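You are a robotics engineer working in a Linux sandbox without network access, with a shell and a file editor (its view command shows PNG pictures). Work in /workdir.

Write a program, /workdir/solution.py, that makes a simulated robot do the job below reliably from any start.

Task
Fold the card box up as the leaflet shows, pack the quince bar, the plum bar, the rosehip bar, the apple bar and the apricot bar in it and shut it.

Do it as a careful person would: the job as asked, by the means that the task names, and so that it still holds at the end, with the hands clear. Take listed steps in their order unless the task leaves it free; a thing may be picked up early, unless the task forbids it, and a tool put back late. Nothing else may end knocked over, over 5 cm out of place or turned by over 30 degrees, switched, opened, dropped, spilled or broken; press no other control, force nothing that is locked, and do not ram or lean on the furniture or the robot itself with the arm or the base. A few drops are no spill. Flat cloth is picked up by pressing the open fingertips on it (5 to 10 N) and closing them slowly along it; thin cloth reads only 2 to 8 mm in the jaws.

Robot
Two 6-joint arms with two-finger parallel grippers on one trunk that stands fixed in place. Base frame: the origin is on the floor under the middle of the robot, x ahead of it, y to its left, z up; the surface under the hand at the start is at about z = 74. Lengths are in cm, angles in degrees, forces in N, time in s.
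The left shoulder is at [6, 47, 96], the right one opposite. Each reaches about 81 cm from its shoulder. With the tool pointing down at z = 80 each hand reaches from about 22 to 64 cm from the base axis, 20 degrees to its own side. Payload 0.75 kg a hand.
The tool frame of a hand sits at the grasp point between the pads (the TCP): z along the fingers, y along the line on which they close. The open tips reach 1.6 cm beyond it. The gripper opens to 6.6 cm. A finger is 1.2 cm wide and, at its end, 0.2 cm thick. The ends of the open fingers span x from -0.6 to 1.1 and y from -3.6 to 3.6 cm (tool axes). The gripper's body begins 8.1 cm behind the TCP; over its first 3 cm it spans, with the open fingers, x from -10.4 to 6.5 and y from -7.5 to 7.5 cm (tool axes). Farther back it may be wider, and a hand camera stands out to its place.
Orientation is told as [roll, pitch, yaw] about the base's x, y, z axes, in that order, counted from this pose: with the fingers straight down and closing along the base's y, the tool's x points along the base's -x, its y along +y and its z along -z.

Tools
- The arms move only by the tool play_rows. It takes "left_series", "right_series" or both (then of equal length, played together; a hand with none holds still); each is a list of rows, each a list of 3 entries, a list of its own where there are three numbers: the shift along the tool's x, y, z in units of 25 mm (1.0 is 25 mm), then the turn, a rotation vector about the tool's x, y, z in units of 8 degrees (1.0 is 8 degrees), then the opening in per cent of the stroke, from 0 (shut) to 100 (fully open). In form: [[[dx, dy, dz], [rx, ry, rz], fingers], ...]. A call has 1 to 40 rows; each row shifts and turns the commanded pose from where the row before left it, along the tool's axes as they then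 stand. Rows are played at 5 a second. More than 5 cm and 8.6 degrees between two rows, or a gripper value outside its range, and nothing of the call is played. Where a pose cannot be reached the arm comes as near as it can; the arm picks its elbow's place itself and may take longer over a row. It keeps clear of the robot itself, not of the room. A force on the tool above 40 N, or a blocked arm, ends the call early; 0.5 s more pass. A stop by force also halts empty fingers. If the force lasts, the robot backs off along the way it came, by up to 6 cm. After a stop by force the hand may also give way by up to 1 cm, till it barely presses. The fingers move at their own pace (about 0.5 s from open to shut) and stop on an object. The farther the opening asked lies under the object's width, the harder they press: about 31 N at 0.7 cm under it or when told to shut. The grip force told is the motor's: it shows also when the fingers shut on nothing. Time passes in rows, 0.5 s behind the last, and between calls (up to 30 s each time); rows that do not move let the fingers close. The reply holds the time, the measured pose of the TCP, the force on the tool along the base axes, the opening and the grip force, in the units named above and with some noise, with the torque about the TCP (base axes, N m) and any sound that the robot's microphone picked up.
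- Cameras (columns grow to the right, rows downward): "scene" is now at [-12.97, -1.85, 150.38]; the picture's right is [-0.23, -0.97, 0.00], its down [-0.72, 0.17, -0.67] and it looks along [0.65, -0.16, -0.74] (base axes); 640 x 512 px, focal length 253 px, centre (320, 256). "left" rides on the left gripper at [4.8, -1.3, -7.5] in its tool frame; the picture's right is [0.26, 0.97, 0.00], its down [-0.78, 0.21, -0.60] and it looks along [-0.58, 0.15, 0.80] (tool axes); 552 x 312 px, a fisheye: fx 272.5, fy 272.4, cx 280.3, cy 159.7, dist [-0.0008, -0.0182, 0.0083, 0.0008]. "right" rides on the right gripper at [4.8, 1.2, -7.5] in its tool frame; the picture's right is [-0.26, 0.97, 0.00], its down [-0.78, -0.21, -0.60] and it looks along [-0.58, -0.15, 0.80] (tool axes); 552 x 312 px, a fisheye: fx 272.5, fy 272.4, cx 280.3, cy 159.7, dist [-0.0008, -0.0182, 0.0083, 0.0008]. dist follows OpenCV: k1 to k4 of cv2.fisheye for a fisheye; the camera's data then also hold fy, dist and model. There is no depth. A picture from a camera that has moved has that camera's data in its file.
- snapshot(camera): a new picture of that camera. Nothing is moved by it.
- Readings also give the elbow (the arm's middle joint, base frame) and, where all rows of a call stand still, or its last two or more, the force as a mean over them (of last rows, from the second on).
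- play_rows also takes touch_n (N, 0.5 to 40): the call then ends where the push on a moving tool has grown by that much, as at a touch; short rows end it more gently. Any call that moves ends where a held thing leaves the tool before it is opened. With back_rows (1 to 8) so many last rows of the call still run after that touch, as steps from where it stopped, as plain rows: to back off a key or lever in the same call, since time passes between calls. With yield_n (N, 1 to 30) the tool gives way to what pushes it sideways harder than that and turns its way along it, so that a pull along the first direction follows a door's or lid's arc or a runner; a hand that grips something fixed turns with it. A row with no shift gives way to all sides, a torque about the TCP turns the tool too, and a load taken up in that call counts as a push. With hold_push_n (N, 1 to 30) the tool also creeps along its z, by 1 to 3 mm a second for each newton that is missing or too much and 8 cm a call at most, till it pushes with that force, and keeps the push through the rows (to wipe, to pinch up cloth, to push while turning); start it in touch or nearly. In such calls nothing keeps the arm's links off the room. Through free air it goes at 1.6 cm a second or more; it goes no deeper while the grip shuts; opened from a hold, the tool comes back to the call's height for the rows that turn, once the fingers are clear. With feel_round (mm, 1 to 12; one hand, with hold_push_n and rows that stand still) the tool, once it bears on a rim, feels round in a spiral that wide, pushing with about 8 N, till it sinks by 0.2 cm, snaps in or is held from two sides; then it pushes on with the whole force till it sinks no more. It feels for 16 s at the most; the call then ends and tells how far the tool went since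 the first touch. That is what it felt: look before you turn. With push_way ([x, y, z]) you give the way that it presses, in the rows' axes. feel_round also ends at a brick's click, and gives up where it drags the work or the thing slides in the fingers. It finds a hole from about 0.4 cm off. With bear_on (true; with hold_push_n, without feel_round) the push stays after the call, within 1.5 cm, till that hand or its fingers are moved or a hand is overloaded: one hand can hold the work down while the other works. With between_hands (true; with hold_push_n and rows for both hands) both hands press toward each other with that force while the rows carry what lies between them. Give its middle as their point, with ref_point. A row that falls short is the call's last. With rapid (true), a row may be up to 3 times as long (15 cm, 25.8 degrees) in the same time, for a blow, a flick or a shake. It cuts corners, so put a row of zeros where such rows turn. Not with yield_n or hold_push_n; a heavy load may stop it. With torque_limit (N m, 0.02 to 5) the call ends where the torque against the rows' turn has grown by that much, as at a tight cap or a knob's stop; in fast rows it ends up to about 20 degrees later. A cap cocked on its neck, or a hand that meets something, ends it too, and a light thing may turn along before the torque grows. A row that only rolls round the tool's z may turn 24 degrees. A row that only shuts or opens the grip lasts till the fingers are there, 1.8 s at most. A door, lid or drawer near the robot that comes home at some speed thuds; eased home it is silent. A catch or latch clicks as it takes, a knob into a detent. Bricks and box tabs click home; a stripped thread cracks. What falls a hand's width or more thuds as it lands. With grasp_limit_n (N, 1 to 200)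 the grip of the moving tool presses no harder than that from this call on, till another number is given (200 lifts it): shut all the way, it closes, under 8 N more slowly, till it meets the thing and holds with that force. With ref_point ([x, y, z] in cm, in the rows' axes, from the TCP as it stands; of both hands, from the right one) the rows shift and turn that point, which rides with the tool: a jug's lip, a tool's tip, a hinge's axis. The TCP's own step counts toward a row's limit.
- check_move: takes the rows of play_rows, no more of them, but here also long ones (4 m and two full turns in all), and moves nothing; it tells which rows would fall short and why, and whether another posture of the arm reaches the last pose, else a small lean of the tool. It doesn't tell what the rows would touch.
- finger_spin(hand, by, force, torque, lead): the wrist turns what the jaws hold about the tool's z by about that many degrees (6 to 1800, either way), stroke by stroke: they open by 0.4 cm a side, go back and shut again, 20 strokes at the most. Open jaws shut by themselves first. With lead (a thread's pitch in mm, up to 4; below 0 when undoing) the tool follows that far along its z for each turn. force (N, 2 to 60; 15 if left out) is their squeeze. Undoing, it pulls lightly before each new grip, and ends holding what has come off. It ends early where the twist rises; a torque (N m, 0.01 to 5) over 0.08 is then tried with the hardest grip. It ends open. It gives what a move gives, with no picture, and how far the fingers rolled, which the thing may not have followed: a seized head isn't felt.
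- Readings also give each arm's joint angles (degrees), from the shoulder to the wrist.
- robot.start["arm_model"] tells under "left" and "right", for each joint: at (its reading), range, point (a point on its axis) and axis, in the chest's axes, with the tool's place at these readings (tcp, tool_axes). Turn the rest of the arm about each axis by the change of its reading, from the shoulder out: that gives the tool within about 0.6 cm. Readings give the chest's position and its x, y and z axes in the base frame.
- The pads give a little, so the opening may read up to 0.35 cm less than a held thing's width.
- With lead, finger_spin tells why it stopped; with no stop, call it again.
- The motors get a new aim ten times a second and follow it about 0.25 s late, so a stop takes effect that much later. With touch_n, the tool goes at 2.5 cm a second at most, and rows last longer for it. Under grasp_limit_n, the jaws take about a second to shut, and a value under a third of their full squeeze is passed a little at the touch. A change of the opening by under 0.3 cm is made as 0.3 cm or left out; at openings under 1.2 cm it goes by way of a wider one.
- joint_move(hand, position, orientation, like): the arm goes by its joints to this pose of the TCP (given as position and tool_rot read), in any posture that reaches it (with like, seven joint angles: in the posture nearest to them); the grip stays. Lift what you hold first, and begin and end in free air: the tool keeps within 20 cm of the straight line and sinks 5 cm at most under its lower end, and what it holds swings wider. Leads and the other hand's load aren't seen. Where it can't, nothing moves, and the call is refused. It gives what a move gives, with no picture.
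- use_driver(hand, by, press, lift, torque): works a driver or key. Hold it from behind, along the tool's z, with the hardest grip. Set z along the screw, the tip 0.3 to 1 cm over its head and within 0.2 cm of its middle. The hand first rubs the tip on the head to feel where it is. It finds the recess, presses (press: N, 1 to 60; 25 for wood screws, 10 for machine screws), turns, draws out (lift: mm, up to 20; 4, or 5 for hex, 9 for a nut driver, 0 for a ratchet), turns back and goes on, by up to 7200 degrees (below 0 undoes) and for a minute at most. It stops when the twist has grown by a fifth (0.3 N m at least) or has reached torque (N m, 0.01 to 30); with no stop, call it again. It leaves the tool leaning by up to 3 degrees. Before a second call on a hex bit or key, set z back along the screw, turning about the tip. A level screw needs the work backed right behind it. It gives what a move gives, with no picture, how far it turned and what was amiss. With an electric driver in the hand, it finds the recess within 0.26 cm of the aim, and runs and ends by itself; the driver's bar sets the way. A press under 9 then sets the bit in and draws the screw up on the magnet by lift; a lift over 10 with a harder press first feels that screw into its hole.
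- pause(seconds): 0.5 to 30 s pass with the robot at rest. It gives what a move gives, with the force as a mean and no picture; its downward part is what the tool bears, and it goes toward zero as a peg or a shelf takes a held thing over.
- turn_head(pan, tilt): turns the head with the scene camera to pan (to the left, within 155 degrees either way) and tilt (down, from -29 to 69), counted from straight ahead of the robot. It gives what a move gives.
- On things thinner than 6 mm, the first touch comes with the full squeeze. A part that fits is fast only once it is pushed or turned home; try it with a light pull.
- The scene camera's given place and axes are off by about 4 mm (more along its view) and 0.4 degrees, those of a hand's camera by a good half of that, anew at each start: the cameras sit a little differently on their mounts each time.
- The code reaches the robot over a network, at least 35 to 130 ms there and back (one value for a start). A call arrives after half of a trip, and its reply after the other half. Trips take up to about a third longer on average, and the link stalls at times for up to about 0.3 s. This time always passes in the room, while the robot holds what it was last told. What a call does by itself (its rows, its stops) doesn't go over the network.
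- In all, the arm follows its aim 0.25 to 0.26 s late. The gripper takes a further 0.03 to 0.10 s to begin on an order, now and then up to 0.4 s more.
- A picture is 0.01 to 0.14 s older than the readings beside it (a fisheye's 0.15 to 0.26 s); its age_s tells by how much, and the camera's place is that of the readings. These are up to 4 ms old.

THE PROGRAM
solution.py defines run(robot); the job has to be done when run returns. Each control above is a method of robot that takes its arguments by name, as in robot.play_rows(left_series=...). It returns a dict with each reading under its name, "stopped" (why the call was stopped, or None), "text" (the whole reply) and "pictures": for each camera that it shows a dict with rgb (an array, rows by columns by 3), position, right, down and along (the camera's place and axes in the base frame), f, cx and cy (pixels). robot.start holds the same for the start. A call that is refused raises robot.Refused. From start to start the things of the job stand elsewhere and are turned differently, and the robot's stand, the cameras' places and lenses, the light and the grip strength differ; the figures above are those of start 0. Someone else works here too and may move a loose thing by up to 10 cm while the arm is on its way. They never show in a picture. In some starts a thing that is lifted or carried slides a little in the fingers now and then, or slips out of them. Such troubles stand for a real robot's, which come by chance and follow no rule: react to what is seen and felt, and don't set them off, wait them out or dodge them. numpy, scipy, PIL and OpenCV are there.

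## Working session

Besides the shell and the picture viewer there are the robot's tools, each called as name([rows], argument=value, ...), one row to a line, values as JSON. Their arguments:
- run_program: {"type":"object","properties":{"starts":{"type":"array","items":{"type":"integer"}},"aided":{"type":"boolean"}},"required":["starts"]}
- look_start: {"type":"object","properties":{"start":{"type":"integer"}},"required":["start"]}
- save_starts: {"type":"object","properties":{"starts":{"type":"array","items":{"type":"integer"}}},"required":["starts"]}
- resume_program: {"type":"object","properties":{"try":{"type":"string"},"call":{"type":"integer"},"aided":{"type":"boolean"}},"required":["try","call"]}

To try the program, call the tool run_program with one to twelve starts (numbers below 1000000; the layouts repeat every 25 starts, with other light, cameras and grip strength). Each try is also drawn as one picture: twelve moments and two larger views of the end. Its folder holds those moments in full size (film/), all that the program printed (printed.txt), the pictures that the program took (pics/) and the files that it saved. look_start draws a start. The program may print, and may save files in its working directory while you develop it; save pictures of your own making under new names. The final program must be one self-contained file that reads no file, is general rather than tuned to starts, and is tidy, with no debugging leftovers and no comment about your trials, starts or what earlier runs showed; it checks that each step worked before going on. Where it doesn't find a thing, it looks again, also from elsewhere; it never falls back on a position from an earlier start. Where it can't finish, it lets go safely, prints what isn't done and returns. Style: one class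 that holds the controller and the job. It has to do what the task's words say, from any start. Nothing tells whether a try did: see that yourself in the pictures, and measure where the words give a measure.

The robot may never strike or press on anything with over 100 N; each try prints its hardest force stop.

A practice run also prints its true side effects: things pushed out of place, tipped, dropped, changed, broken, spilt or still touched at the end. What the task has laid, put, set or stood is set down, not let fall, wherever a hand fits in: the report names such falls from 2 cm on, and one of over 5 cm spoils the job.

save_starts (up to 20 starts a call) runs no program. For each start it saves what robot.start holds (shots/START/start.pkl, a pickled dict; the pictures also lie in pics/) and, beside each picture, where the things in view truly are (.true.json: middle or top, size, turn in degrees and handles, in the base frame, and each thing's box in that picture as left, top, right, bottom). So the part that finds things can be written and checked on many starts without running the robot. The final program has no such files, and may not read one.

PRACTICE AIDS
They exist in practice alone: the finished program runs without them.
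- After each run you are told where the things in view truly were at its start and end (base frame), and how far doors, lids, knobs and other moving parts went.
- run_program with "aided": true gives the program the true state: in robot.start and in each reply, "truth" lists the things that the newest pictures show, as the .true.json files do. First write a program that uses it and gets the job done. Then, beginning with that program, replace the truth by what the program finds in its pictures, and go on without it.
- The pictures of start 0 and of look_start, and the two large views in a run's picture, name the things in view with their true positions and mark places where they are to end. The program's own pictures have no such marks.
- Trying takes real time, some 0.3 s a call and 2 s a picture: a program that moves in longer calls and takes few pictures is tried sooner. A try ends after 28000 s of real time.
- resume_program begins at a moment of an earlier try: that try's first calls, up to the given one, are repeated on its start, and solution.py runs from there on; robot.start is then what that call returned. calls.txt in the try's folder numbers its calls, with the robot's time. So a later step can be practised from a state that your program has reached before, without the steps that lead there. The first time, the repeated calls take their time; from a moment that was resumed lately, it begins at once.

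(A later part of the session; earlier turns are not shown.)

```bash
cd /workdir; cat src/e_fold.py
```

```text
    # ------------------------------------------------------------------ holding the box

    def wedge_pose(self, beyond, height, width=STROKE):
        """The left hand's pose with its lower fingertip this far beyond the inner wall's free edge."""
        R = tool_axes(self.box.axes @ (-Y * cos(42) - Z * sin(42)), -Z)
        return at(self.box, 1, 18.25 + beyond, height) - R @ fingertip(1, width), R

    def draw_near(self):
        """Drag the blank under a fingertip till the left hand reaches its front edge."""
        for _ in range(6):
            edge, yaw = at(self.box, 0, 18.25, 0), heading(self.box.axes)
            if self.reaches("left", *self.wedge_pose(1.5, 6), 56) and edge[0] > 32 and abs(yaw) < 28 and edge[1] > -12:
                return
            goal = thing(BOX, (38, -19, TABLE), turn(-3 * Z))

            def outcome(spot):
                it = self.box
                for left in range(8, 0, -1):
                    arm, step = it.axes @ (spot + 8.5 * Y), (at(goal, spot) - at(it, spot)) / left
                    spin = turn(np.degrees(np.cross(arm, step)) / (arm @ arm + 14.5 ** 2))
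                    it = thing(BOX, *swung((it.origin + step, it.axes), at(it, spot) + step, spin))
                return abs(heading(it.axes) + 3)

            spots = [spot for spot in grid((-5, 0, 5), np.arange(-21, 8, 3.5), 0) if not -15 < spot[1] < -8.5]
            spots = [spot for spot in spots if all(
                self.reaches("right", at(it, spot), self.outward("right", at(it, spot), 20), 55) for it in (self.box, goal))]
            self.check(spots, "the blank is out of reach")
            spot = min(spots, key=outcome)
            a, b = at(self.box, spot + 0.3 * Z), at(goal, spot + 0.3 * Z)
            self.press("right", a, self.outward("right", a, 20), 0, 10)
            R = self.outward("right", b, 20)
            push = -10 * Z + 4 * unit(b - a)
            self.move(0.8, right=[(*self.aim("right"), 0, push), (b - R @ fingertip(), R, 0, push)])
            self.shift("right", 8 * Z)
            self.rest("right")
            self.see_box()
        self.check(False, "the blank could not be drawn within reach")

    def take_inner_wall(self):
        """While the right hand holds the floor down, the left gets a finger under the front edge and pinches it."""
        self.see_box()
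        self.draw_near()
        self.press("right", at(self.box, 1, 0, 0.3), self.outward("right", self.box.origin, 10), 0, 15)
        self.fly(left=(*self.wedge_pose(1.5, 6), 100))
        self.box = thing(BOX, *self.sighted("left"), self.box.angles)
        v = self.box.axes @ Y

        def stop(beyond, height, ahead=0, down=0):
            return (*self.wedge_pose(beyond, height), 100, -ahead * v - down * Z)

        self.move(left=[stop(1.2, 0.8)])
        self.move(0.25, left=[stop(1, 0.2, 0, 2), stop(0, 0.2, 2, 2), stop(0, 0.2, 7, 1)])
        self.move(0.25, left=[stop(0, 0.2, 7), stop(0, 1.2, 7, -1), stop(0.2, 1.2), stop(0.9, 1.2),
                              stop(0.7, 0.2, 0, 3), stop(0, 0.2, 3, 3), stop(-0.7, 0.2, 7, 3)])
        self.move(0.3, left=[stop(-1, 0.3, 5), stop(-3.5, 1.8, 4, -2)])
        self.move(0.4, left=[(*self.wedge_pose(-3.5, 1.8, 0.3), 0)])
        self.grip("left", 0, grasp_limit_n=200)
        self.shift("right", 8 * Z)
        self.rest("right")
        self.check(self.width("left") > 0.1, "the left hand did not get hold of the blank")
        self.box.angles.update(HANDLE_BENDS)
        self.handle = self.aim("left")

    def sighted(self, hand):
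        """The box's pose as a hand's own camera sees it."""
        self.wait(0.6)
        seen = fit([self.look(hand)], self.box, (0.3, 0.3, 0, 0, 0, 0.5), dict.fromkeys(CREASES, 3), (10, 6, 4, 3, 2))
        self.check(len(seen.matched) > 15, "the box is not where it was")
        return seen.origin, seen.axes

    def take_front_wall(self):
        """The left hand pinches the locked front wall from above."""
        self.see_box()
        R = tool_axes(self.box.axes @ (X * sin(15) - Z * cos(15)), self.box.axes @ Y)
        p = at(self.box, 0, 9.33, 1.5) - R @ fingertip()
        self.fly(left=(p + 6 * Z, R, 55))
        self.move(left=[(p, R)])
        self.grip("left", 0, grasp_limit_n=200)
        self.check(0.5 < self.width("left") < 1.3, "the left hand did not get hold of the front wall")
        self.handle = p, R

    def place(self, x, y, yaw):
        """The left hand takes the box, unless it has it, and brings it to this place; gives the view of it."""
        for _ in range(4):
            if not self.handle:
                self.take_front_wall() if self.box.angles.get("inner wall", 0) > 80 else self.take_inner_wall()
            goal, (p, R) = np.array([x, y, TABLE]), self.handle
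            p1, R1 = swung((p + goal - self.box.origin, R), goal, turn(Z * yaw) @ self.box.axes.T)
            self.move(1.5, 4, left=[(p + Z, R), (p1 + Z, R1), (p1, R1)])
            self.handle, self.box = (p1, R1), thing(BOX, goal, turn(Z * yaw), self.box.angles)
            view = self.see_box()
            if self.width("left") < 0.1:
                self.let_go()
            elif norm(self.box.origin - goal) < 1.3 and abs(heading(self.box.axes) - yaw) < 3.5:
                return view
        self.check(False, "the box could not be put in place")

    # ------------------------------------------------------------------ folding

    def pinch_upright(self, tipped, plate, crease, out, lean, flip):
        """The left hand tips the box, the right pinches a plate that then sticks out, and stands it up as the box comes down."""
        self.move(left=[tipped(t)[0] for t in (0.2, 0.5, 1)])
        R, t = frames(self.see_tipped(tipped(1)[1]))[BOX[plate].parent]
        parent = thing(BOX, t, R)
        p, R = pinch_pose(parent, crease + 0.7 * Z, out, 38, 1.05, lean, flip, 5)
        ahead = p + parent.axes @ (4.5 * out + 1.5 * Z)
        self.fly(right=(ahead - 3 * R[:, 2] + 2 * Z, R, 75))
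        self.move(1, right=[(ahead, R), (p, R)])
        self.move(0.5, right=[(*pinch_pose(parent, crease, out, 38, 1.05, lean, flip, 1.5), 23)])
        self.grip("right", 0, grasp_limit_n=200)
        self.check(self.width("right") > 0.1, f"the right hand did not get hold of the {plate}")
        parts = np.linspace(0, 1, 12)[1:]
        self.move(3, 8, left=[tipped(1 - t)[0] for t in parts],
                  right=[pinch_pose(tipped(1 - t)[1], crease + 0.2 * Z, out, 38 + 52 * t, 1.05, lean, flip) for t in parts])

    def tipping(self, pivot, axis, angle):
        """For a part of the way, the left hand's pose and the box, as they tip about a line on the table."""
        def tipped(part):
            swing = at(self.box, pivot, 0), turn(self.box.axes @ axis * angle * part)
            return swung(self.handle, *swing), thing(BOX, *swung((self.box.origin, self.box.axes), *swing), self.box.angles)
        return tipped

    def fold_side(self, name, place, flip):
        """Card springs back to three fifths of its fold, so a side is taken far beyond upright and held there."""
        self.place(*place)
        box, (p, R), out = self.box, self.handle, np.cross(Z, BOX[name].axis)
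        crease, straight = BOX[name].crease - 2 * Y, turn(box.axes @ X * -24) @ R
        tip = swung((p + R @ fingertip(), R), at(box, 0, 9.67, 0.15), turn(box.axes @ X * -16))[0]
        rolling = self.tipping(-out[:2] * (13.25 if out[0] < 0 else 11.5), BOX[name].axis, 26)

        def tipped(part):
            it, ease = rolling(part)[1], 1 - (1 - part) ** 2
            it.angles.update({crease: angle * (1 - ease) + 3 * ease for crease, angle in HANDLE_BENDS.items()})
            it.angles["front wall"] = 13
            axes = turn(turn_of(straight @ R.T) * ease) @ R
            held = (p + R @ fingertip()) * (1 - ease) + tip * ease - axes @ fingertip()
            return (it.origin + it.axes @ box.axes.T @ (held - box.origin) + 0.3 * ease * Z, it.axes @ box.axes.T @ axes), it

        def held(fold, width=0.3):
            return pinch_pose(box, crease, out, fold, 2.7, -8, flip, width)

        def fork(fold, force):
            face, axes = box.axes @ (Z * cos(fold) - out * sin(fold)), held(136)[1]
            p, R = held(fold)
            return p + R @ fingertip(-flip, 0.3) - axes @ fingertip(-flip, 1.45), axes, 22, face * force

        self.pinch_upright(tipped, name, crease, out, -8, flip)
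        self.grip("right", 25)
        self.move(right=[held(90)])
        self.grip("right", 0)
        self.check(self.width("right") > 0.1, f"the {name} slipped from the fingers")
        self.move(right=[held(fold) for fold in np.linspace(90, 136, 11)[1:]])
        self.grip("right", 22)
        self.move(0.3, right=[fork(139, 4), fork(154, 5)])
        self.grip("right", 22, fork(154, 5)[3] - 2 * Z)
        self.wait(8)
        self.move(3, 7, right=[fork(136, 2)] + [held(fold, 1.45) for fold in np.linspace(136, 84, 8)[1:]])
        self.grip("right", 40)
        self.shift("right", 6 * Z)
        end = name.split()[0]
        self.folded({name: 79, end + " front ear": -13, end + " back ear": -12}, name, 25)

    def folded(self, angles, name, unfolded):
        """Note new angles and see that the plate no longer stands out as it did."""
        self.rest("right")
        before, self.box.angles = self.box.angles, {**self.box.angles, **angles}
        if self.shows_card(self.see_box(), **{name: unfolded}):
            self.box.angles = before
            self.check(False, f"the {name} is not folded")

    def fold_ear(self, name, place, flip):
        """The right hand pinches an ear from above and twists it in; a front ear is lifted over the wall top first."""
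        self.place(*place)
        box, side, end = self.box, BOX[name].parent, np.sign(BOX[name].crease[1])
        out = np.cross(Z, BOX[side].axis)
        up, face = out * cos(87) + Z * sin(87), Z * cos(87) - out * sin(87)

        def held(it, fold, above=0):
            along = end * Y * cos(fold) + face * sin(fold)
            R = it.axes @ tool_axes(-up, np.cross(along, up) * flip)
            return at(it, BOX[side].crease + end * 9.33 * Y + 2.2 * up + 3.7 * along + above * Z) - R @ fingertip(), R

        def lifted(part, fold):
            it, (p, R) = self.tipping((0, -9.66), X, 15)(part)[1], self.handle
            start = np.array(list(HANDLE_BENDS.values()))
            bends = start * (1 - part) + np.array([-5, 3, 5]) * part
            axes = turn(box.axes @ X * (15 * part + sum(bends - start))) @ R
            tip = p + R @ fingertip() + at(it, 9.67 * Y + wall_chain(*bends[:2])) - at(box, 9.67 * Y + wall_chain(*start[:2]))
            return (tip - axes @ fingertip(), axes, 0, -6 * part * Z), (*held(it, fold), 0, 6 * part * Z)

        first = -12 if end > 0 else 0
        self.fly(right=(*held(box, first, 6), 55))
        self.move(1.5, right=[held(box, first)])
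        self.grip("right", 0)
        self.check(self.width("right") > 0.1, f"the right hand did not get hold of the {name}")
        if end > 0:
            for parts, folds in ((np.linspace(0, 1, 9)[1:], [first] * 8), ([1] * 7, np.linspace(first, 30, 8)[1:]),
                                 (np.interp(range(21), (4, 16), (1, 0)), np.linspace(30, 152, 22)[1:])):
                left, right = zip(*map(lifted, parts, folds))
                self.move(3, 8, left=left, right=right)
        else:
            self.move(right=[held(box, fold) for fold in np.linspace(0, 152, 26)[1:]])
        self.check(self.width("right") > 0.1, f"the {name} slipped from the fingers")
        self.wait(7)
        self.move(3, 8, right=[held(box, fold) for fold in np.linspace(152, 88, 9)[1:]])
        self.grip("right", 22)
        self.shift("right", 6 * Z)
        self.folded({name: 88, side: 86}, name, 0)

    def fold_front_wall(self):
        """With the floor held down, the left hand ploughs the inner wall over the ears and clicks its tabs home."""
        self.place(37, -8, -5)
        box, v = self.box, self.box.axes @ Y
        self.press("right", at(box, 0, -2.5, 0.3), tool_axes(v * sin(30) - Z * cos(30), box.axes @ X), 100, 20)

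        def finger(y, z, lean, width, side=-1):
            R = tool_axes(-v * sin(lean) - Z * cos(lean), v * cos(lean) - Z * sin(lean))
            return at(box, 0, y, z) - R @ fingertip(side, width), R, width / STROKE * 100

        def rising(radius, a, lean):
            return (*finger(9.67 + radius * cos(a), 0.15 + radius * sin(a), lean, 0), 1.3 * (Z * cos(a) - v * sin(a)))

        def ploughing(a):
            top, push = np.interp(a, (90, 120, 190, 230), (90, 105, 170, 180)), np.array([-sin(a), cos(a)])
            y, z = ((9.67, 4.25) + 0.68 * np.array([cos(top), sin(top)]) + 2.5 * np.array([cos(a), sin(a)])
                    - push * np.interp(a, (90, 180, 270), (0.35, 0.2, 0.15)))
            lean = np.interp(a, (90, 180, 225), (28, 10, 6))
            width = np.interp(a, (90, 140, 180, 205, 225, 250, 270), (0, 3, 5, 4.2, 3.3, 2.1, 1.1))
            return (*finger(y, z, lean, width), (v * push[0] * (a < 180) + Z * push[1]) * np.interp(a, (90, 115), (1.5, 4)))

        (p, R), start, raising = self.handle, np.array(list(HANDLE_BENDS.values())), []
        for t in np.linspace(0, 1, 10)[1:]:
            bends = start * (1 - t) + np.array([70, 7, 7]) * t
            axes = turn(box.axes @ X * sum(bends - start)) @ R
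            tip = p + R @ fingertip() + box.axes @ (wall_chain(*bends[:2]) - wall_chain(*start[:2]))
            raising.append((tip - axes @ fingertip(), axes))
        self.move(left=raising)
        self.wait(4)
        self.move(2, 8, left=raising[-2:3:-1])
        self.grip("left", 30)
        self.handle, (p, R) = None, self.aim("left")
        self.move(left=[(p - 5.5 * R[:, 2], R), finger(21, 6, 45, 0), finger(19.5, 2, 45, 0), rising(7.3, 15, 45)])
        self.move(left=[rising(np.interp(a, (50, 85), (7.2, 7)), a, np.interp(a, (50, 85), (45, 28)))
                        for a in np.linspace(20, 85, 10)])
        for a in range(90, 270, 30):
            self.move(left=[ploughing(b) for b in np.linspace(a, a + 30, 6)[1:]])
        self.clicks = 0
        self.grip("left", 40)
        self.move(0.5, left=[(*finger(9.85, 1.1, 0, 2.6, 1), -2 * Z)])
        self.grip("left", 0, -3 * v)
        for lean in (9, -3) * 6:
            self.move(1, 3, left=[(*finger(9.85, 1.1, lean, 1.3, 1)[:2], 0, -3 * v)])
            if self.clicks >= 2 and lean < 0:
                break
        self.check(self.clicks >= 2, "the front wall's tabs did not click home")
        self.grip("left", 50)
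        self.shift("left", 7 * Z)
        self.shift("right", 9 * Z)
        self.rest(*HANDS)
        self.box.angles.update({"front wall": 89, "wall top": 80, "inner wall": 99})

    def fold_lid_part(self, name, place, tipping, lean, flip, most):
        """Fold a wing or the flap over to the angle most while the lid still lies on the table."""
        self.place(*place)
        box, out = self.box, np.cross(Z, BOX[name].axis)
        crease = BOX[name].crease - 23 * Y * abs(out[0])
        reach = 2.0 if most > 125 else 1.05
        self.pinch_upright(self.tipping(tipping[0], BOX[name].axis, tipping[1]), name, crease, out, lean, flip)

        def held(fold):
            return pinch_pose(box, crease, out, fold, reach, lean, flip)

        if most > 125:
            self.grip("right", 25)
            self.move(right=[held(90)])
            self.grip("right", 0)
        self.move(right=[held(fold) for fold in np.arange(most, 90, -5)[::-1]])
        self.check(self.width("right") > 0.1, f"the {name} slipped from the fingers")
        self.wait(5)
        self.move(3, 7, right=[held(fold) for fold in np.linspace(most, 0.585 * most + 5, 9)[1:]])
        self.grip("right", 30)
        self.shift("right", -4 * self.aim("right")[1][:, 2], 4 * Z)
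        self.folded({name: 0.585 * most}, name, 10)

    def flatten_flap(self):
        """One fingertip stands on the lid while the other draws the flap nearly flat, so that it stays upright."""
        self.place(36, -4, 10)
        box, v = self.box, self.box.axes @ Y

        def clamp(lean, width, above=0, force=14):
            R = pinch_pose(box, BOX["flap"].crease, -Y, 90 + lean, 1, 0, 1)[1]
            load = -force * (Z - v * 0.15 * (width < 6))
            return at(box, 0, -28, 0.3 + above) - R @ fingertip(1, width), R, width / STROKE * 100, load

        self.fly(right=clamp(15, 6.4, 6)[:3])
        self.move(1, right=[clamp(15, 6.4, 1, 0), clamp(15, 6.4, 0, 0), clamp(15, 6.4)])
        for lean, width in ((22, 5), (25, 3.7), (20, 2.8), (10, 2.2)):
            self.move(0.3, 2, right=[clamp(lean, width)])
        self.wait(6)
        self.move(0.6, right=[clamp(22, 5), clamp(15, 6.4), clamp(15, 6.4, 6, 0)])
        self.folded({"flap": 102}, "flap", 30)

    def on_lid(self, back, lid, u, along, depth):
        """A point this far along the lid from its crease and this deep inside it, and the lid's inner normal."""
        R, t = frames(thing(BOX, self.box.origin, self.box.axes, {"back wall": back, "lid": lid}))["lid"]
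        return R @ (u, -13.74 - along, depth) + t, R @ Z

    def raise_lid(self):
        """The right hand's lower finger goes under the lid and swings it up about the back wall's crease."""
        self.place(34.5, -0.5, -5)
        v = self.box.axes @ Y

        def finger(point, elevation):
            R = tool_axes(v * cos(elevation) - Z * sin(elevation), Z)
            return point - R @ fingertip(-1, STROKE), R, 100

        def under(back, lid, along, elevation):
            return finger(self.on_lid(back, lid, 0, along, -0.3)[0], elevation)

        self.fly(right=finger(at(self.box, 0, -38, 12), 25))
        self.move(left=[self.tipping((0, 9.82), X, -10)(1)[0]], right=[finger(at(self.box, 0, -37, 3.5), 25)])
        self.move(right=[finger(at(self.box, 0, -28.5, 3.5), 25)])
        self.move(1, left=[self.handle], right=[under(18, 5, 14.8, 25)])
        self.move(right=[under(back, 10, np.interp(back, (18, 90), (14.8, 16)), np.interp(back, (30, 90), (25, 45)))
                         for back in np.linspace(18, 90, 17)[1:]] + [under(90, 25, 16, 45)])
        self.wait(6)
        self.move(right=[under(80, 20, 16, 40), under(65, 15, 16, 33), under(48, 10, 16, 25)])
        away = -self.aim("right")[1][:, 2]
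        self.shift("right", 7 * away - Z, 2 * away + 7 * Z)
        self.let_go()
        self.folded({"back wall": 41, "lid": 8}, "lid", -41)

    def shut_lid(self):
        """Push the lid over, squeeze its sprung wings in between both hands, and press it down."""
        self.place(35, -7, -10)

        def point(opened, u):
            back = min(opened - 10, 90)
            return self.on_lid(back, opened - back, u, 14, 2.35)

        def right(opened, u, force=0):
            (tip, face), (across, v, _) = point(opened, u), self.box.axes.T
            closing, elevation = across * cos(21) + face * sin(21), np.interp(opened, (70, 125, 180), (15, 42, 60))
            z = v * cos(elevation) - Z * sin(elevation)
            R = tool_axes(z - closing * (z @ closing), -closing)
            return tip - R @ fingertip(-1, STROKE), R, 100, -force * across

        def left(opened, u, force=0):
            across, v, _ = self.box.axes.T
            R = tool_axes(0.57 * across - 0.15 * v - 0.8 * Z, v)
            return point(opened, -u - 0.15)[0] - R @ fingertip(), R, 0, force * across

        (p, R, *_), (across, v, _) = right(40, 11.5), self.box.axes.T
        self.fly(right=(p - 7 * R[:, 2] + 2 * across, R, 100))
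        self.move(right=[right(opened, 11.5) for opened in np.linspace(40, 119, 15)])
        self.grip("left", 60)
        self.shift("left", 3.3 * Z + v, 0.7 * Z + 6 * v)
        self.handle = None
        p, R, *_ = left(119, 14)
        self.fly(left=(p + 9 * v, R, 0))
        self.move(left=[left(119, 14), left(119, 11.3)], right=[right(119, 11.3)])
        for u, force in ((9.9, 0), (9.7, 2), (9.4, 4), (9, 6), (8.5, 8)):
            self.move(0.25, left=[left(119, u, force)] * 2, right=[right(119, u, force)] * 2)
        way = np.linspace(119, 156, 13)[1:]
        self.move(left=[left(opened, 8.5, 8) for opened in way], right=[right(opened, 8.5, 8) for opened in way])
        self.move(0.4, left=[left(156, 9), left(156, 11.5)], right=[right(156, 9), right(156, 11.5)])
        self.shift("left", 8 * Z)
        self.rest("left")
        self.move(right=[right(opened, 11.5) for opened in np.linspace(156, 180, 9)[1:]])
        self.grip("right", 100, -5 * Z)
        self.wait(8)
        self.shift("right", 12 * Z)
        self.folded({"back wall": 90, "lid": 90, "far wing": 87, "near wing": 87}, "lid", 60)

    # ------------------------------------------------------------------ the whole job

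    def let_go(self):
        """The left hand opens, draws back from the box and rests."""
        self.grip("left", 45)
        self.shift("left", -5 * self.aim("left")[1][:, 2], 5 * Z)
        self.handle = None
        self.rest("left")

    def steps(self):
        return [
            ("look at the blank", self.calibrate),
            ("clear the work area", self.clear_work_area),
            ("fold the near side", lambda: self.fold_side("near side", (39.5, -17, -4), -1)),
            ("fold the far side", lambda: self.fold_side("far side", (36, -19, -15), 1)),
            ("fold the far front ear", lambda: self.fold_ear("far front ear", (35, -21.5, -10), 1)),
            ("fold the far back ear", lambda: self.fold_ear("far back ear", (35, -21.5, -10), 1)),
            ("fold the near front ear", lambda: self.fold_ear("near front ear", (41.5, -17, 0), -1)),
            ("fold the near back ear", lambda: self.fold_ear("near back ear", (41.5, -17, 0), -1)),
            ("lock the front wall", self.fold_front_wall),
            ("fold the near wing", lambda: self.fold_lid_part("near wing", (36, -4, 10), ((11.9, 0), 20), -10, -1, 120)),
            ("fold the flap", lambda: self.fold_lid_part("flap", (36, -4, 10), ((0, 9.82), 10), 0, 1, 138)),
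            ("crease the flap", self.flatten_flap),
            ("fold the far wing", lambda: self.fold_lid_part("far wing", (40, -4, -18), ((-10.3, 0), 20), -10, 1, 120)),
            ("raise the lid", self.raise_lid),
            ("pack the bars", self.pack),
            ("shut the box", self.shut_lid),
        ]

    def run(self):
        steps = self.steps()
        for done, (_, step) in enumerate(steps):
            try:
                step()
            except (RuntimeError, self.robot.Refused) as trouble:
                print(f"Stopped, as {trouble}. Not done: " + ", ".join(text for text, _ in steps[done:]))
                return
        print("The box is folded, packed and shut.")


def run(robot):
    BoxJob(robot).run()
```

```bash
cd /workdir; cat dev/harness.py dev/build.py dev/dry2.py
```

```text
# ---- dev harness
import os,sys,pickle,base64,time
np.set_printoptions(precision=2,suppress=True,linewidth=200)
NAME={'right side':'near side','left side':'far side','right front ear':'near front ear','left front ear':'far front ear','right back ear':'near back ear','left back ear':'far back ear','front wall':'front wall','wall top':'wall top','inner wall':'inner wall','back wall':'back wall','lid':'lid','right lid wing':'near wing','left lid wing':'far wing','lid flap':'flap'}
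SHORT=dict(zip(NAME.values(),'R L RF LF RB LB F T I B Lid RW LW Fl'.split()))
def true_box(t):
    K={'card box left side':((9.15,0,.15),-Y),'card box right side':((-9.15,0,.15),Y),'card box front wall':((0,9.67,.15),X),'card box back wall':((0,-9.66,.15),-X)}
    a=[];b=[];da=[];db=[]
    if 'card box' in t: a.append((0,0,.15)); b.append(t['card box']['centre'])
    for k,(p,ax) in K.items():
        if k in t: a.append(p); b.append(t[k]['pivot']); da.append(ax*10); db.append(np.array(t[k]['axis'])*10)
    if len(a)<3: return None
    a=np.array(a);b=np.array(b); B=Rotation.align_vectors(np.vstack([b-b.mean(0),db]),np.vstack([a-a.mean(0),da]))[0].as_matrix(); O=b.mean(0)-B@a.mean(0); O[2]=max(O[2]+.02,74)
    return thing(BOX,O,B)
class Log:
    def __init__(s,robot):
        s._r=robot; s.start=robot.start; s.Refused=robot.Refused; s.log=[('start',{}, {k:v for k,v in robot.start.items() if k!='pictures'})]; s.job=None
    def __getattr__(s,name):
        f=getattr(s._r,name)
        def g(**kw):
            r=f(**kw); s.log.append((name,kw,{k:v for k,v in r.items() if k!='pictures'})); s.job.after(name,kw,r); return r
        return g
KEEP=('arms','scene_errors','box','handle','bars','packed','clicks','gauge','A','TB')
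class Dev(BoxJob):
    def __init__(s,robot):
        super().__init__(robot); robot.job=s; s.A={}; s.TB=None; s.gauge=None; s.states={}; s.out=open('all.txt','w'); s.seen=[]; s.bars_true={}; s.worst=np.zeros(3)
    def n(s): return len(s.robot.log)-1+OFF
    def where(s):
        f=sys._getframe(1); o=[]
        while f:
            if f.f_code.co_name not in('run','g','after','play','move','fly','grip','shift','wait','look','look_round','<lambda>','wrapped','where','note') and f.f_code.co_filename==s.where.__code__.co_filename: o.append('%s:%d'%(f.f_code.co_name,f.f_lineno))
            f=f.f_back
        return '<'.join(o[:2])
    def angles(s): return ' '.join('%s=%.0f'%(SHORT[k],s.A[k]) for k in SHORT if abs(s.A.get(k,0))>2)
    def note(s,*a): print('   ',*a,file=s.out,flush=True)
    def after(s,name,kw,r):
        t={x['name']:x for x in r.get('truth') or []}
        for k,v in NAME.items():
            if 'card box '+k in t: s.A[v]=t['card box '+k]['now']
        s.TB=true_box(t) or s.TB; s.bars_true.update({k[:-4]:x for k,x in t.items() if k.endswith(' bar')}); o=''
        if name=='snapshot': print(s.n(),s.where(),'snap',kw['camera'],file=s.out); return
        old,s.reply=s.reply,r
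        for h in HANDS:
            if h+'_series' in kw:
                p,R=s.pose(h); pa,Ra=s.aim(h); o+=' %s e%s F%s w%.1f/%.0f'%(h[0],np.round(p-pa,1),np.round(r[h+'_ft_force']).astype(int),s.width(h),r[h+'_finger_force'])
        s.reply=old
        ex=[l for l in r['text'].split('\n') if l and not l.startswith(('left_','chest','head','right_','clock','stops so far')) and 'joints allow' not in l]
        print(s.n(),s.where(),o,*(('box',np.round(s.TB.origin-74*Z,1),np.round(turn_of(s.TB.axes)).astype(int)) if s.TB else ()),s.angles(),*ex,file=s.out,flush=True)
    def off(s,it):
        D,t=s.gauge; return np.r_[s.TB.axes.T@(D@it.origin+t-s.TB.origin),turn_of(s.TB.axes.T@D@it.axes)]
    def see_box(s):
        v=super().see_box(); s.seen.append((s.n(),'box',pickle.dumps((s.box.origin,s.box.axes,s.box.angles,s.scene_errors))))
        if s.TB:
            if s.gauge is None: D=turn(Z*heading(s.TB.axes@s.box.axes.T)); s.gauge=D,(s.TB.origin-D@s.box.origin)*(1,1,0)
            d=s.off(s.box)[[0,1,5]]; s.note('seen off',d); s.worst=np.maximum(s.worst,abs(d))
        return v
    def see_tipped(s,e):
        it=super().see_tipped(e)
        if s.TB: s.note('tipped: expected off',s.off(e),'seen off',s.off(it),len(it.matched))
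        return it
    def check(s,good,trouble):
        if not good: s.note('CHECK',trouble); print(s.n(),s.where(),'CHECK',trouble[:110])
        super().check(good,trouble)
    def steps(s):
        def wrap(k,text,f):
            def wrapped():
                s.states[k]=(s.n(),pickle.dumps({a:getattr(s,a) for a in KEEP if hasattr(s,a)}))
                print('==',k,text,file=s.out); f()
                if k==0: s.note({h:a.errors for h,a in s.arms.items()},s.scene_errors)
                if VERBOSE: print(k,text,s.n(),s.angles())
            return text,wrapped
        return [wrap(k,*x) for k,x in enumerate(super().steps())][FIRST:LAST]
def run(robot):
    robot=Log(robot); j=(DryJob if 'DryJob' in globals() else Dev)(robot); t0=time.time()
    if STATE:
        vars(j).update(pickle.loads(base64.b64decode(STATE))); j.box.shape=BOX
    try: j.run()
    finally:
        print('end',j.n(),j.angles(),'worst sight',j.worst,'%.0fs'%(time.time()-t0)); pickle.dump(dict(off=OFF,log=robot.log,states=j.states,seen=j.seen),open('log.pkl','wb'))
"""build.py final | dev [last=N] [from=RUN:STEP] [v=1]"""
import sys,glob,pickle,base64
o=dict(a.split('=') for a in sys.argv[2:]); s=''.join(open(f).read() for f in sorted(glob.glob('/workdir/src/*.py')))
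if sys.argv[1]=='dev':
    off,state,first=0,None,0
    if 'from' in o:
        run,first=o['from'].split(':'); first=int(first); d=glob.glob(f'/workdir/runs/{run}*')[0]; off,state=pickle.load(open(d+'/log.pkl','rb'))['states'][first]; state=base64.b64encode(state).decode(); print('resume',d.split('/')[-1],off)
    s+=open('/workdir/dev/harness.py').read()+f"\nOFF={off}\nFIRST={first}\nLAST={o.get('last',99)}\nVERBOSE={o.get('v',0)}\nSTATE={state!r}\n"
open('/workdir/solution.py','w').write(s)
"""dry2.py START...: ideal robot, ideal sight; warns on reach and clearance"""
import sys,json,io,contextlib,traceback,glob,os
src=''.join(open(f).read() for f in sorted(glob.glob('/workdir/src/*.py'))); open('/tmp/drysol.py','w').write(src)
exec(open('/workdir/dev/v0.py').read()); exec(compile(src,'/tmp/drysol.py','exec'))
def spheres(p,R,w,a,q):
    S=np.array([(0,y*(w/2+o),z,r) for y in(-1,1) for o,z,r in((.3,.8,.7),(.7,-2,1.4),(1.2,-5,2.3))]+[(0,y,-8.7,2.3) for y in(-6,-3,0,3,6)]+[(-6,0,-11.8,3),(-9.3,0,-11.8,3),(4.5,0,-8.3,2.3),(0,0,-12,3.5),(0,0,-16,3.5),(0,0,-20,3.5)])
    P=p+S[:,:3]@R.T; rot,sh=np.eye(3),np.zeros(3)
    for i in range(2):
        pt=rot@a.points[i]+sh; rot=rot@turn(a.axes[i]*(q[i]-a.q0[i])); sh=pt-rot@a.points[i]
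    el=rot@a.points[2]+sh; wr=p-20*R[:,2]
    return np.vstack([P,[wr+(el-wr)*t for t in(.2,.4,.6,.8)]]),np.r_[S[:,3],3,3,3,3]
class Fake:
    class Refused(Exception): pass
    def __init__(s,n):
        s.start=pickle.load(open(f'/workdir/shots/{n}/start.pkl','rb')); s.t={}; s.n=n; s.rows=0; s.calls=0
        for c in ('scene','left','right'): s.t.update({x['name']:x for x in json.load(open(f'/workdir/shots/{n}/pics/000_{c}.true.json'))['things']})
        s.st={k:v for k,v in s.start.items() if k!='pictures'}; s.q={h:np.array(s.st[h+'_joint angles'])[JOINTS] for h in HANDS}
    def play_rows(s,**kw):
        T={}; s.calls+=1; s.rows+=max(len(v) for k,v in kw.items() if 'series' in k)
        for h in HANDS:
            p=np.array(s.st[h+'_position']);R=Rotation.from_euler('xyz',s.st[h+'_tool_rot'],degrees=True).as_matrix()@TOOL_DOWN; a=s.j.arms[h]
            T[h]=[spheres(p,R,s.st[h+'_gripper_width'],a,s.q[h])]
            for r in kw.get(h+'_series',[]):
                p=p+R@np.array(r[0])*2.5; R=R@turn(np.array(r[1])*8); q=inverse(a,p,R,s.q[h])
                if norm(r[0])>1.955 or norm(r[1])>1.06: s.warn('clipped '+h,0)
                if q is not None:
                    if abs(q-s.q[h]).max()>25: s.warn('jump '+h,-abs(q-s.q[h]).max())
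                    s.q[h]=q
                s.st[h+'_gripper_width']=max(s.j.held(h),r[2]*.066); T[h].append(spheres(p,R,r[2]*.066,a,s.q[h]))
                if stretch(a,p,R)>57.5: s.warn('far '+h,57.5-stretch(a,p,R))
                if s.q[h][4]<10: s.warn('q5 '+h,s.q[h][4])
            s.st[h+'_position']=list(p); s.st[h+'_tool_rot']=list(Rotation.from_matrix(R@TOOL_DOWN).as_euler('xyz',degrees=True)); s.st[h+'_joint angles']=list(np.insert(s.q[h],2,0))
        for i in range(max(map(len,T.values()))):
            (P,r),(Q,t)=[T[h][min(i,len(T[h])-1)] for h in T]; d=(np.linalg.norm(P[:,None]-Q,axis=2)-r[:,None]-t).min()
            if d<1: s.warn('hands',d)
            for h,(P,r) in (('left',(P,r)),('right',(Q,t))):
                d=(np.hypot(np.maximum(P[:,0]-18,0),np.maximum(P[:,2]-83,0))-r).min()
                if d<1.5: s.warn('deck '+h,d)
                d=(P[4:,2]-74-r[4:])[[1,*range(2,len(P)-4)]].min()
                if d<.5: s.warn('table '+h,d)
                d=(np.where(P[:,1]<12,(P[:,2]-74)*cos(42)-(P[:,0]-55)*sin(42),99)-r).min()
                if d<1 and not any(f.name in('pick','set_down','park','draw_near','take_inner_wall') for f in traceback.extract_stack()): s.warn('leaflet '+h,d)
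        s.st['text']='click'; return dict(s.st)
    def warn(s,k,d):
        fr=[f for f in traceback.extract_stack() if 'drysol' in f.filename and f.name not in('run','play','move','shift','grip','fly','<module>')]
        k=k+' @'+'/'.join('%s:%d'%(f.name,f.lineno) for f in fr[-2:]); W[k]=min(W.get(k,(99,0)),(round(float(d),1),s.n))
    def pause(s,**k): return dict(s.st)
    def turn_head(s,**k): return dict(s.st)
class Dry(BoxJob):
    def held(s,h): return s.hold if any(f.name in('pick','set_down') for f in traceback.extract_stack()) else .8 if h=='left' and s.box.angles.get('inner wall',0)>80 else .25
    def calibrate(s):
        s.box=true_box(s.robot.t); s.box.angles={}; s.rest(*HANDS); s.true={k:thing(BAR,(*s.robot.t[k+' bar']['centre'][:2],74),turn(Z*s.robot.t[k+' bar']['yaw'])) for k in WRAPPERS}; s.story=[]
        for h in HANDS if s.robot.n==STARTS[0] else ():
            for *p,a,b,c in VIEWPOINTS[h]: s.fly(**{h:(np.array(p,float),Rotation.from_euler('xyz',(a,b,c),degrees=True).as_matrix()@TOOL_DOWN)})
            s.rest(h)
    def see_box(s):
        l=sys._getframe(1).f_locals
        if sys._getframe(1).f_code.co_name=='draw_near': s.box=thing(BOX,l['goal'].origin,l['goal'].axes); s.story.append('drag%s->%.0f'%(l['spot'][:2],l['outcome'](l['spot'])))
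    def see_tipped(s,e): return e
    def sighted(s,h): return s.box.origin,s.box.axes
    def shows_card(s,*a,**k): return False
    def look(s,c='scene'): return None
    def see_bars(s): s.bars={k:b for k,b in s.true.items() if k not in s.packed}
    def pick(s,h,name,lead,tilt):
        s.name,s.way=name,(lead,tilt); s.hold=5.7 if abs(sin(lead))>.7 else 4.3; s.story.append('%s:%s%d/%d'%(name[:3],h[0],lead,tilt)); return super().pick(h,name,lead,tilt)
    def set_down(s,h,p,R,*a):
        super().set_down(h,p,R,*a); s.true[s.name]=thing(BAR,np.r_[(p+R@fingertip())[:2],74],turn(Z*(np.degrees(np.arctan2(R[1,1],R[0,1]))-180-90*round(s.way[0]/90)))); s.story[-1]+='>%d,%d'%tuple(s.true[s.name].origin[:2])
def find_bar(view,name,box): b=J.true[name]; return thing(BAR,b.origin,b.axes)
EDGE=dict(zip(range(25),[52,35,45,47,45,40,52,41,35,30,40,45,41,46,44,40,35,51,37,35,46,40,34,41,35]))
def bare_table(view,box):
    free=(PLAN[...,1]<EDGE[J.robot.n])&(PLAN[...,0]>(27 if J.robot.n==9 else 0)); e=np.array([-13,-2,150.])
    for it in [box,*J.bars.values()]: free[free]=~covers(it,e,PLAN[free])
    return cv2.distanceTransform(free.astype(np.uint8),cv2.DIST_L2,5)*CELL
W={}; LAST=int(os.environ.get('LAST',99)); STARTS=[int(a) for a in sys.argv[1:]]
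for n in STARTS:
    f=Fake(n); J=f.j=Dry(f)
    try:
        for text,step in J.steps()[:LAST]: step()
        print(n,'ok',f.calls,f.rows,*J.story)
    except Exception: print(n,*J.story,'\n'.join(l for l in traceback.format_exc().split('\n') if 'drysol' in l or 'Error' in l)[-700:])
for k,v in W.items(): print('  WARN',k,v)
```

```bash
cd /workdir; ls dev runs | head -150; time python3 dev/dry2.py $(seq 0 24) 2>&1 | cut -c1-260
```

```text
dev:
aid.py
ang.py
base.py
build.py
cal.json
calib_cache.py
core.py
dry.py
dry2.py
e1.py
e2.py
e3.py
e4.py
e5.py
e6.py
e7.py
e8.py
e9.py
f1.py
f2.py
f3.py
f4.py
f5.py
f6.py
f7.py
f8.py
fit0.pkl
fit0.py
fitk.py
g1.py
g2.py
g3.py
g4.py
h1.py
half.npy
harness.py
kin0.py
lag.py
lib0.py
lib1.py
mk.py
model.py
mosaic.py
ops.py
ops2.py
ops3.py
ops4.py
ops5.py
ops6.py
pl.py
pl2.py
plan.py
pr.sh
rect.py
refine.py
reg.py
reg2.py
sheet.py
v0.py

runs:
003_start0
004_start0
005_start13
006_start13
006_start17
007_start13
008_start13
009_start13
010_start6
011_start6
012_start6
013_start6
014_start6
015_start13
016_start13
017_start17
018_start17
019_start6
020_start6
021_start6
022_start6
023_start6
024_start6
025_start6
026_start6
027_start6
028_start6
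029_start6
030_start0
031_start0
032_start0
033_start13
033_start17
033_start6
034_start13
035_start13
036_start13
037_start13
038_start13
039_start13
040_start13
041_start13
042_start13
043_start13
044_start13
045_start13
046_start13
047_start13
048_start13
049_start13
050_start13
051_start13
052_start13
053_start13
054_start13
055_start13
056_start13
057_start13
058_start17
058_start6
0 ok 311 2316 ros:l-12/35>42,17 plu:l0/25>27,17 plu:l-12/25>35,17 qui:l0/25>27,17 qui:l-12/25>50,17 drag[5. 0.]->0 ros:l0/25>34,-1 qui:l0/25>29,-5 plu:l0/25>39,-6 app:l0/25>29,3 apr:l0/25>39,2
1 ok 285 2014 qui:l0/25>38,17 app:l180/25>46,17 apr:l180/45>37,25 ros:l-12/25>29,26 drag[0. 7.]->0 qui:l0/25>34,-1 app:l180/25>29,-5 plu:l0/25>39,-6 apr:l0/25>29,3 ros:l0/25>39,2
2 ok 280 1967 app:l12/25>45,17 apr:l180/25>35,17 ros:l0/25>32,24 qui:l0/25>41,24 app:l0/25>34,-1 apr:l0/25>29,-5 plu:l180/25>39,-6 qui:l0/25>29,3 ros:l0/25>39,2
3 ok 267 1892 plu:l0/25>39,17 qui:l0/25>47,22 drag[0. 7.]->0 plu:l0/25>34,-1 apr:l0/25>29,-5 app:l0/25>39,-6 qui:l0/25>29,3 ros:l0/25>39,2
4 ok 330 2337 qui:l192/35>27,17 qui:l168/25>35,17 plu:l270/45>45,17 ros:l0/25>27,17 ros:l-12/25>29,25 app:l180/35>27,17 app:l168/25>41,24 apr:l180/25>27,17 apr:l168/25>52,22 drag[0. 7.]->0 plu:l0/25>34,-1 qui:l0/25>29,-5 apr:l180/25>39,-6 app:l0/25>29,3 ros:l0
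5 ok 325 2207 qui:l12/35>27,20 qui:l-12/25>38,17 ros:l180/25>27,20 ros:l168/25>46,17 plu:l12/25>27,20 plu:l-12/25>35,24 app:l0/25>27,17 app:l-12/25>43,24 apr:l0/45>29,17 apr:l0/25>34,-1 qui:l0/25>29,-5 ros:l180/25>39,-6 plu:l0/25>29,3 app:l0/25>39,2
6 ok 303 2156 app:l90/25>43,18 ros:l168/25>36,23 qui:l180/25>27,17 qui:l168/25>51,17 apr:l0/25>27,17 apr:l-12/25>29,25 drag[5. 7.]->0 qui:l180/25>34,-1 app:l0/25>29,-5 plu:l180/25>39,-6 ros:l0/25>29,3 apr:l0/25>39,2
7 ok 316 2243 plu:l0/25>27,18 plu:l-12/25>49,17 qui:l0/25>27,17 qui:l-12/25>33,24 ros:l180/25>27,17 ros:l168/25>47,25 apr:l180/25>27,17 apr:l168/25>40,29 plu:l0/25>34,-1 app:l0/25>29,-5 qui:l0/25>39,-6 ros:l0/25>29,3 apr:l0/25>39,2
8 ok 307 2158 app:l0/25>27,17 app:l-12/25>36,17 plu:l0/25>27,17 plu:l-12/25>44,17 ros:l270/25>27,17 apr:l263/45>31,24 qui:l180/25>52,21 plu:l0/25>34,-1 ros:l180/25>29,-5 app:l0/25>39,-6 qui:l180/25>29,3 apr:l0/25>39,2
9 ok 303 2157 app:l0/25>41,17 apr:l168/45>31,17 qui:l0/45>49,17 plu:l270/25>31,24 ros:r204/45>40,4 ros:l0/25>40,25 drag[5. 0.]->0 qui:l0/25>34,-1 apr:l0/25>29,-5 app:l0/25>39,-6 plu:l0/25>29,3 ros:l0/25>39,2
10 ok 271 1896 plu:l0/25>46,17 qui:l0/25>29,26 app:l180/45>52,24 plu:l0/25>34,-1 apr:l0/25>29,-5 app:l180/25>39,-6 ros:l0/25>29,3 qui:l0/25>39,2
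11 ok 298 2077 apr:l0/25>27,21 apr:l-12/25>49,17 qui:l0/25>27,21 qui:l-12/25>44,23 app:l0/25>27,17 app:l-12/25>29,25 apr:l0/25>34,-1 plu:l0/25>29,-5 qui:l0/25>39,-6 app:l0/25>29,3 ros:l0/25>39,2
12 ok 307 2182 app:l180/25>27,17 app:l168/25>35,17 qui:l180/25>27,17 qui:l168/25>43,17 plu:l0/25>27,17 plu:l-12/25>29,25 apr:l0/45>37,25 qui:l0/25>34,-1 app:l0/25>29,-5 ros:l180/25>39,-6 apr:l0/25>29,3 plu:l0/25>39,2
13 ok 289 2033 ros:l0/25>40,18 qui:l180/25>48,17 apr:r90/45>38,11 apr:l0/25>27,17 apr:l-12/25>41,26 qui:l180/25>34,-1 ros:l0/25>29,-5 app:l0/25>39,-6 plu:l0/25>29,3 apr:l0/25>39,2
14 ok 339 2375 app:l180/35>27,17 app:l168/25>35,17 qui:l0/25>27,17 qui:l-12/25>43,17 apr:l180/25>27,17 apr:l168/25>51,17 ros:l0/25>27,17 ros:l-12/25>29,25 plu:l180/25>27,17 plu:l168/25>37,25 drag[5. 0.]->0 qui:l0/25>34,-1 app:l0/25>29,-5 apr:l180/25>39,-6 plu:
15 ok 325 2273 plu:l180/25>27,17 plu:l168/25>35,17 qui:l180/25>27,17 qui:l168/25>48,17 apr:l180/25>27,17 apr:l168/25>29,25 ros:r180/35>40,4 ros:l0/25>27,17 ros:l-12/25>37,25 qui:l180/25>34,-1 plu:l0/25>29,-5 app:l0/25>39,-6 apr:l0/25>29,3 ros:l0/25>39,2
16 ok 285 2018 apr:l12/25>51,17 app:l180/45>38,17 qui:l0/25>45,22 ros:l270/25>38,26 drag[0. 7.]->0 app:l0/25>34,-1 apr:l0/25>29,-5 plu:l0/25>39,-6 qui:l0/25>29,3 ros:l0/25>39,2
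17 ok 271 1962 plu:l-12/25>35,24 apr:l0/25>27,17 apr:l-12/25>48,17 apr:l0/25>34,-1 app:l0/25>29,-5 plu:l0/25>39,-6 ros:l0/25>29,3 qui:l0/25>39,2
18 ok 285 2072 qui:l0/35>28,20 app:l180/25>36,20 apr:l270/45>50,17 ros:l180/25>32,28 drag[5. 7.]->0 apr:l0/25>34,-1 plu:l0/25>29,-5 qui:l0/25>39,-6 app:l0/25>29,3 ros:l0/25>39,2
19 ok 325 2249 ros:l180/35>39,17 app:l180/25>27,17 app:l168/25>47,17 apr:l0/35>27,17 apr:l-12/25>33,23 plu:l0/25>27,17 plu:l-12/25>43,24 qui:l180/35>27,17 qui:l168/25>52,24 ros:l0/25>34,-1 app:l180/25>29,-5 apr:l0/25>39,-6 plu:l0/25>29,3 qui:l180/25>39,2
20 ok 312 2203 app:l0/35>27,19 app:l-12/25>38,17 plu:l0/25>27,19 plu:l-12/25>46,17 qui:l0/25>27,17 qui:l-12/25>33,24 apr:l270/45>29,17 drag[5. 7.]->0 apr:l180/25>34,-1 plu:l0/25>29,-5 app:l0/25>39,-6 qui:l0/25>29,3 ros:l0/25>39,2
21 ok 280 1991 ros:l180/45>29,17 app:l0/25>37,17 qui:l0/25>28,24 apr:l0/35>36,25 ros:l0/25>34,-1 app:l0/25>29,-5 plu:l180/25>39,-6 qui:l0/25>29,3 apr:l0/25>39,2
22 qui:l90/25>33,17 app:l0/25>44,17 apr:l-12/25>27,22 apr:l-12/25>52,17 ros:l0/25>27,22 ros:l-12/25>35,24 plu:l277/45>43,25   File "/tmp/drysol.py", line 1207, in <lambda>
  File "/tmp/drysol.py", line 944, in fold_side
  File "/tmp/drysol.py", line 905, in place
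  File "/tmp/drysol.py", line 861, in take_inner_wall
  File "/tmp/drysol.py", line 846, in draw_near
  File "/tmp/drysol.py", line 488, in check
    raise RuntimeError(trouble)
RuntimeError: the blank is out of reach
23 ok 285 2033 ros:l180/25>39,19 qui:l0/25>47,18 plu:l0/25>30,28 apr:l270/45>38,27 drag[0. 7.]->0 qui:l0/25>34,-1 ros:l0/25>29,-5 app:l0/25>39,-6 apr:l0/25>29,3 plu:l0/25>39,2
24 apr:l180/25>27,17 apr:l168/25>45,17 plu:l0/25>27,17 plu:l-12/25>29,25 app:l270/35>27,17 ros:l0/25>42,24   File "/tmp/drysol.py", line 1207, in <lambda>
  File "/tmp/drysol.py", line 944, in fold_side
  File "/tmp/drysol.py", line 905, in place
  File "/tmp/drysol.py", line 861, in take_inner_wall
  File "/tmp/drysol.py", line 846, in draw_near
  File "/tmp/drysol.py", line 488, in check
    raise RuntimeError(trouble)
RuntimeError: the blank is out of reach
  WARN clipped left @ (0.0, 0)
  WARN clipped left @park:787/pick:738 (0.0, 0)
  WARN deck left @park:788/set_down:762 (1.0, 0)
  WARN deck left @park:788/set_down:763 (1.0, 0)
  WARN deck left @park:788/set_down:764 (1.1, 0)
  WARN table left @fold_side:966/pinch_upright:921 (-0.3, 0)
  WARN table left @fold_side:966/pinch_upright:932 (0.2, 0)
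  WARN table right @<lambda>:1208/fold_side:974 (0.4, 16)
  WARN table right @<lambda>:1208/fold_side:976 (0.4, 16)
  WARN hands @<lambda>:1209/fold_ear:1012 (0.5, 0)
  WARN hands @<lambda>:1209/fold_ear:1013 (0.5, 17)
  WARN hands @<lambda>:1209/fold_ear:1019 (0.5, 17)
  WARN table left @<lambda>:1209/fold_ear:1019 (-0.5, 0)
  WARN hands @<lambda>:1209/fold_ear:1024 (0.3, 17)
  WARN clipped right @<lambda>:1210/fold_ear:1024 (0.0, 0)
  WARN table left @<lambda>:1211/fold_ear:1019 (-0.3, 0)
  WARN clipped right @<lambda>:1212/fold_ear:1024 (0.0, 0)
  WARN jump right @<lambda>:1217/fold_lid_part:1096 (-32.5, 6)
  WARN jump right @<lambda>:1217/fold_lid_part:1099 (-37.1, 20)
  WARN clipped left @pack:814/pick:738 (0.0, 0)
  WARN deck left @park:787/pick:748 (1.1, 1)
  WARN deck left @park:787/pick:750 (1.1, 1)
  WARN deck left @park:788/set_down:759 (1.1, 1)
  WARN clipped left @place:905/take_inner_wall:872 (0.0, 2)
  WARN clipped left @park:789/rest:601 (0.0, 4)
  WARN clipped left @park:788/set_down:760 (0.0, 4)
  WARN far left @place:905/take_inner_wall:874 (-0.8, 7)
  WARN far left @place:905/take_inner_wall:875 (-0.4, 7)
  WARN far left @fold_front_wall:1076 (-0.0, 10)
  WARN clipped left @place:905/take_inner_wall:863 (0.0, 13)
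  WARN far left @park:787/pick:748 (-0.1, 22)
  WARN far left @park:787/pick:750 (-0.1, 22)
real	2m10.854s
user	2m27.240s
sys	0m0.585s
```

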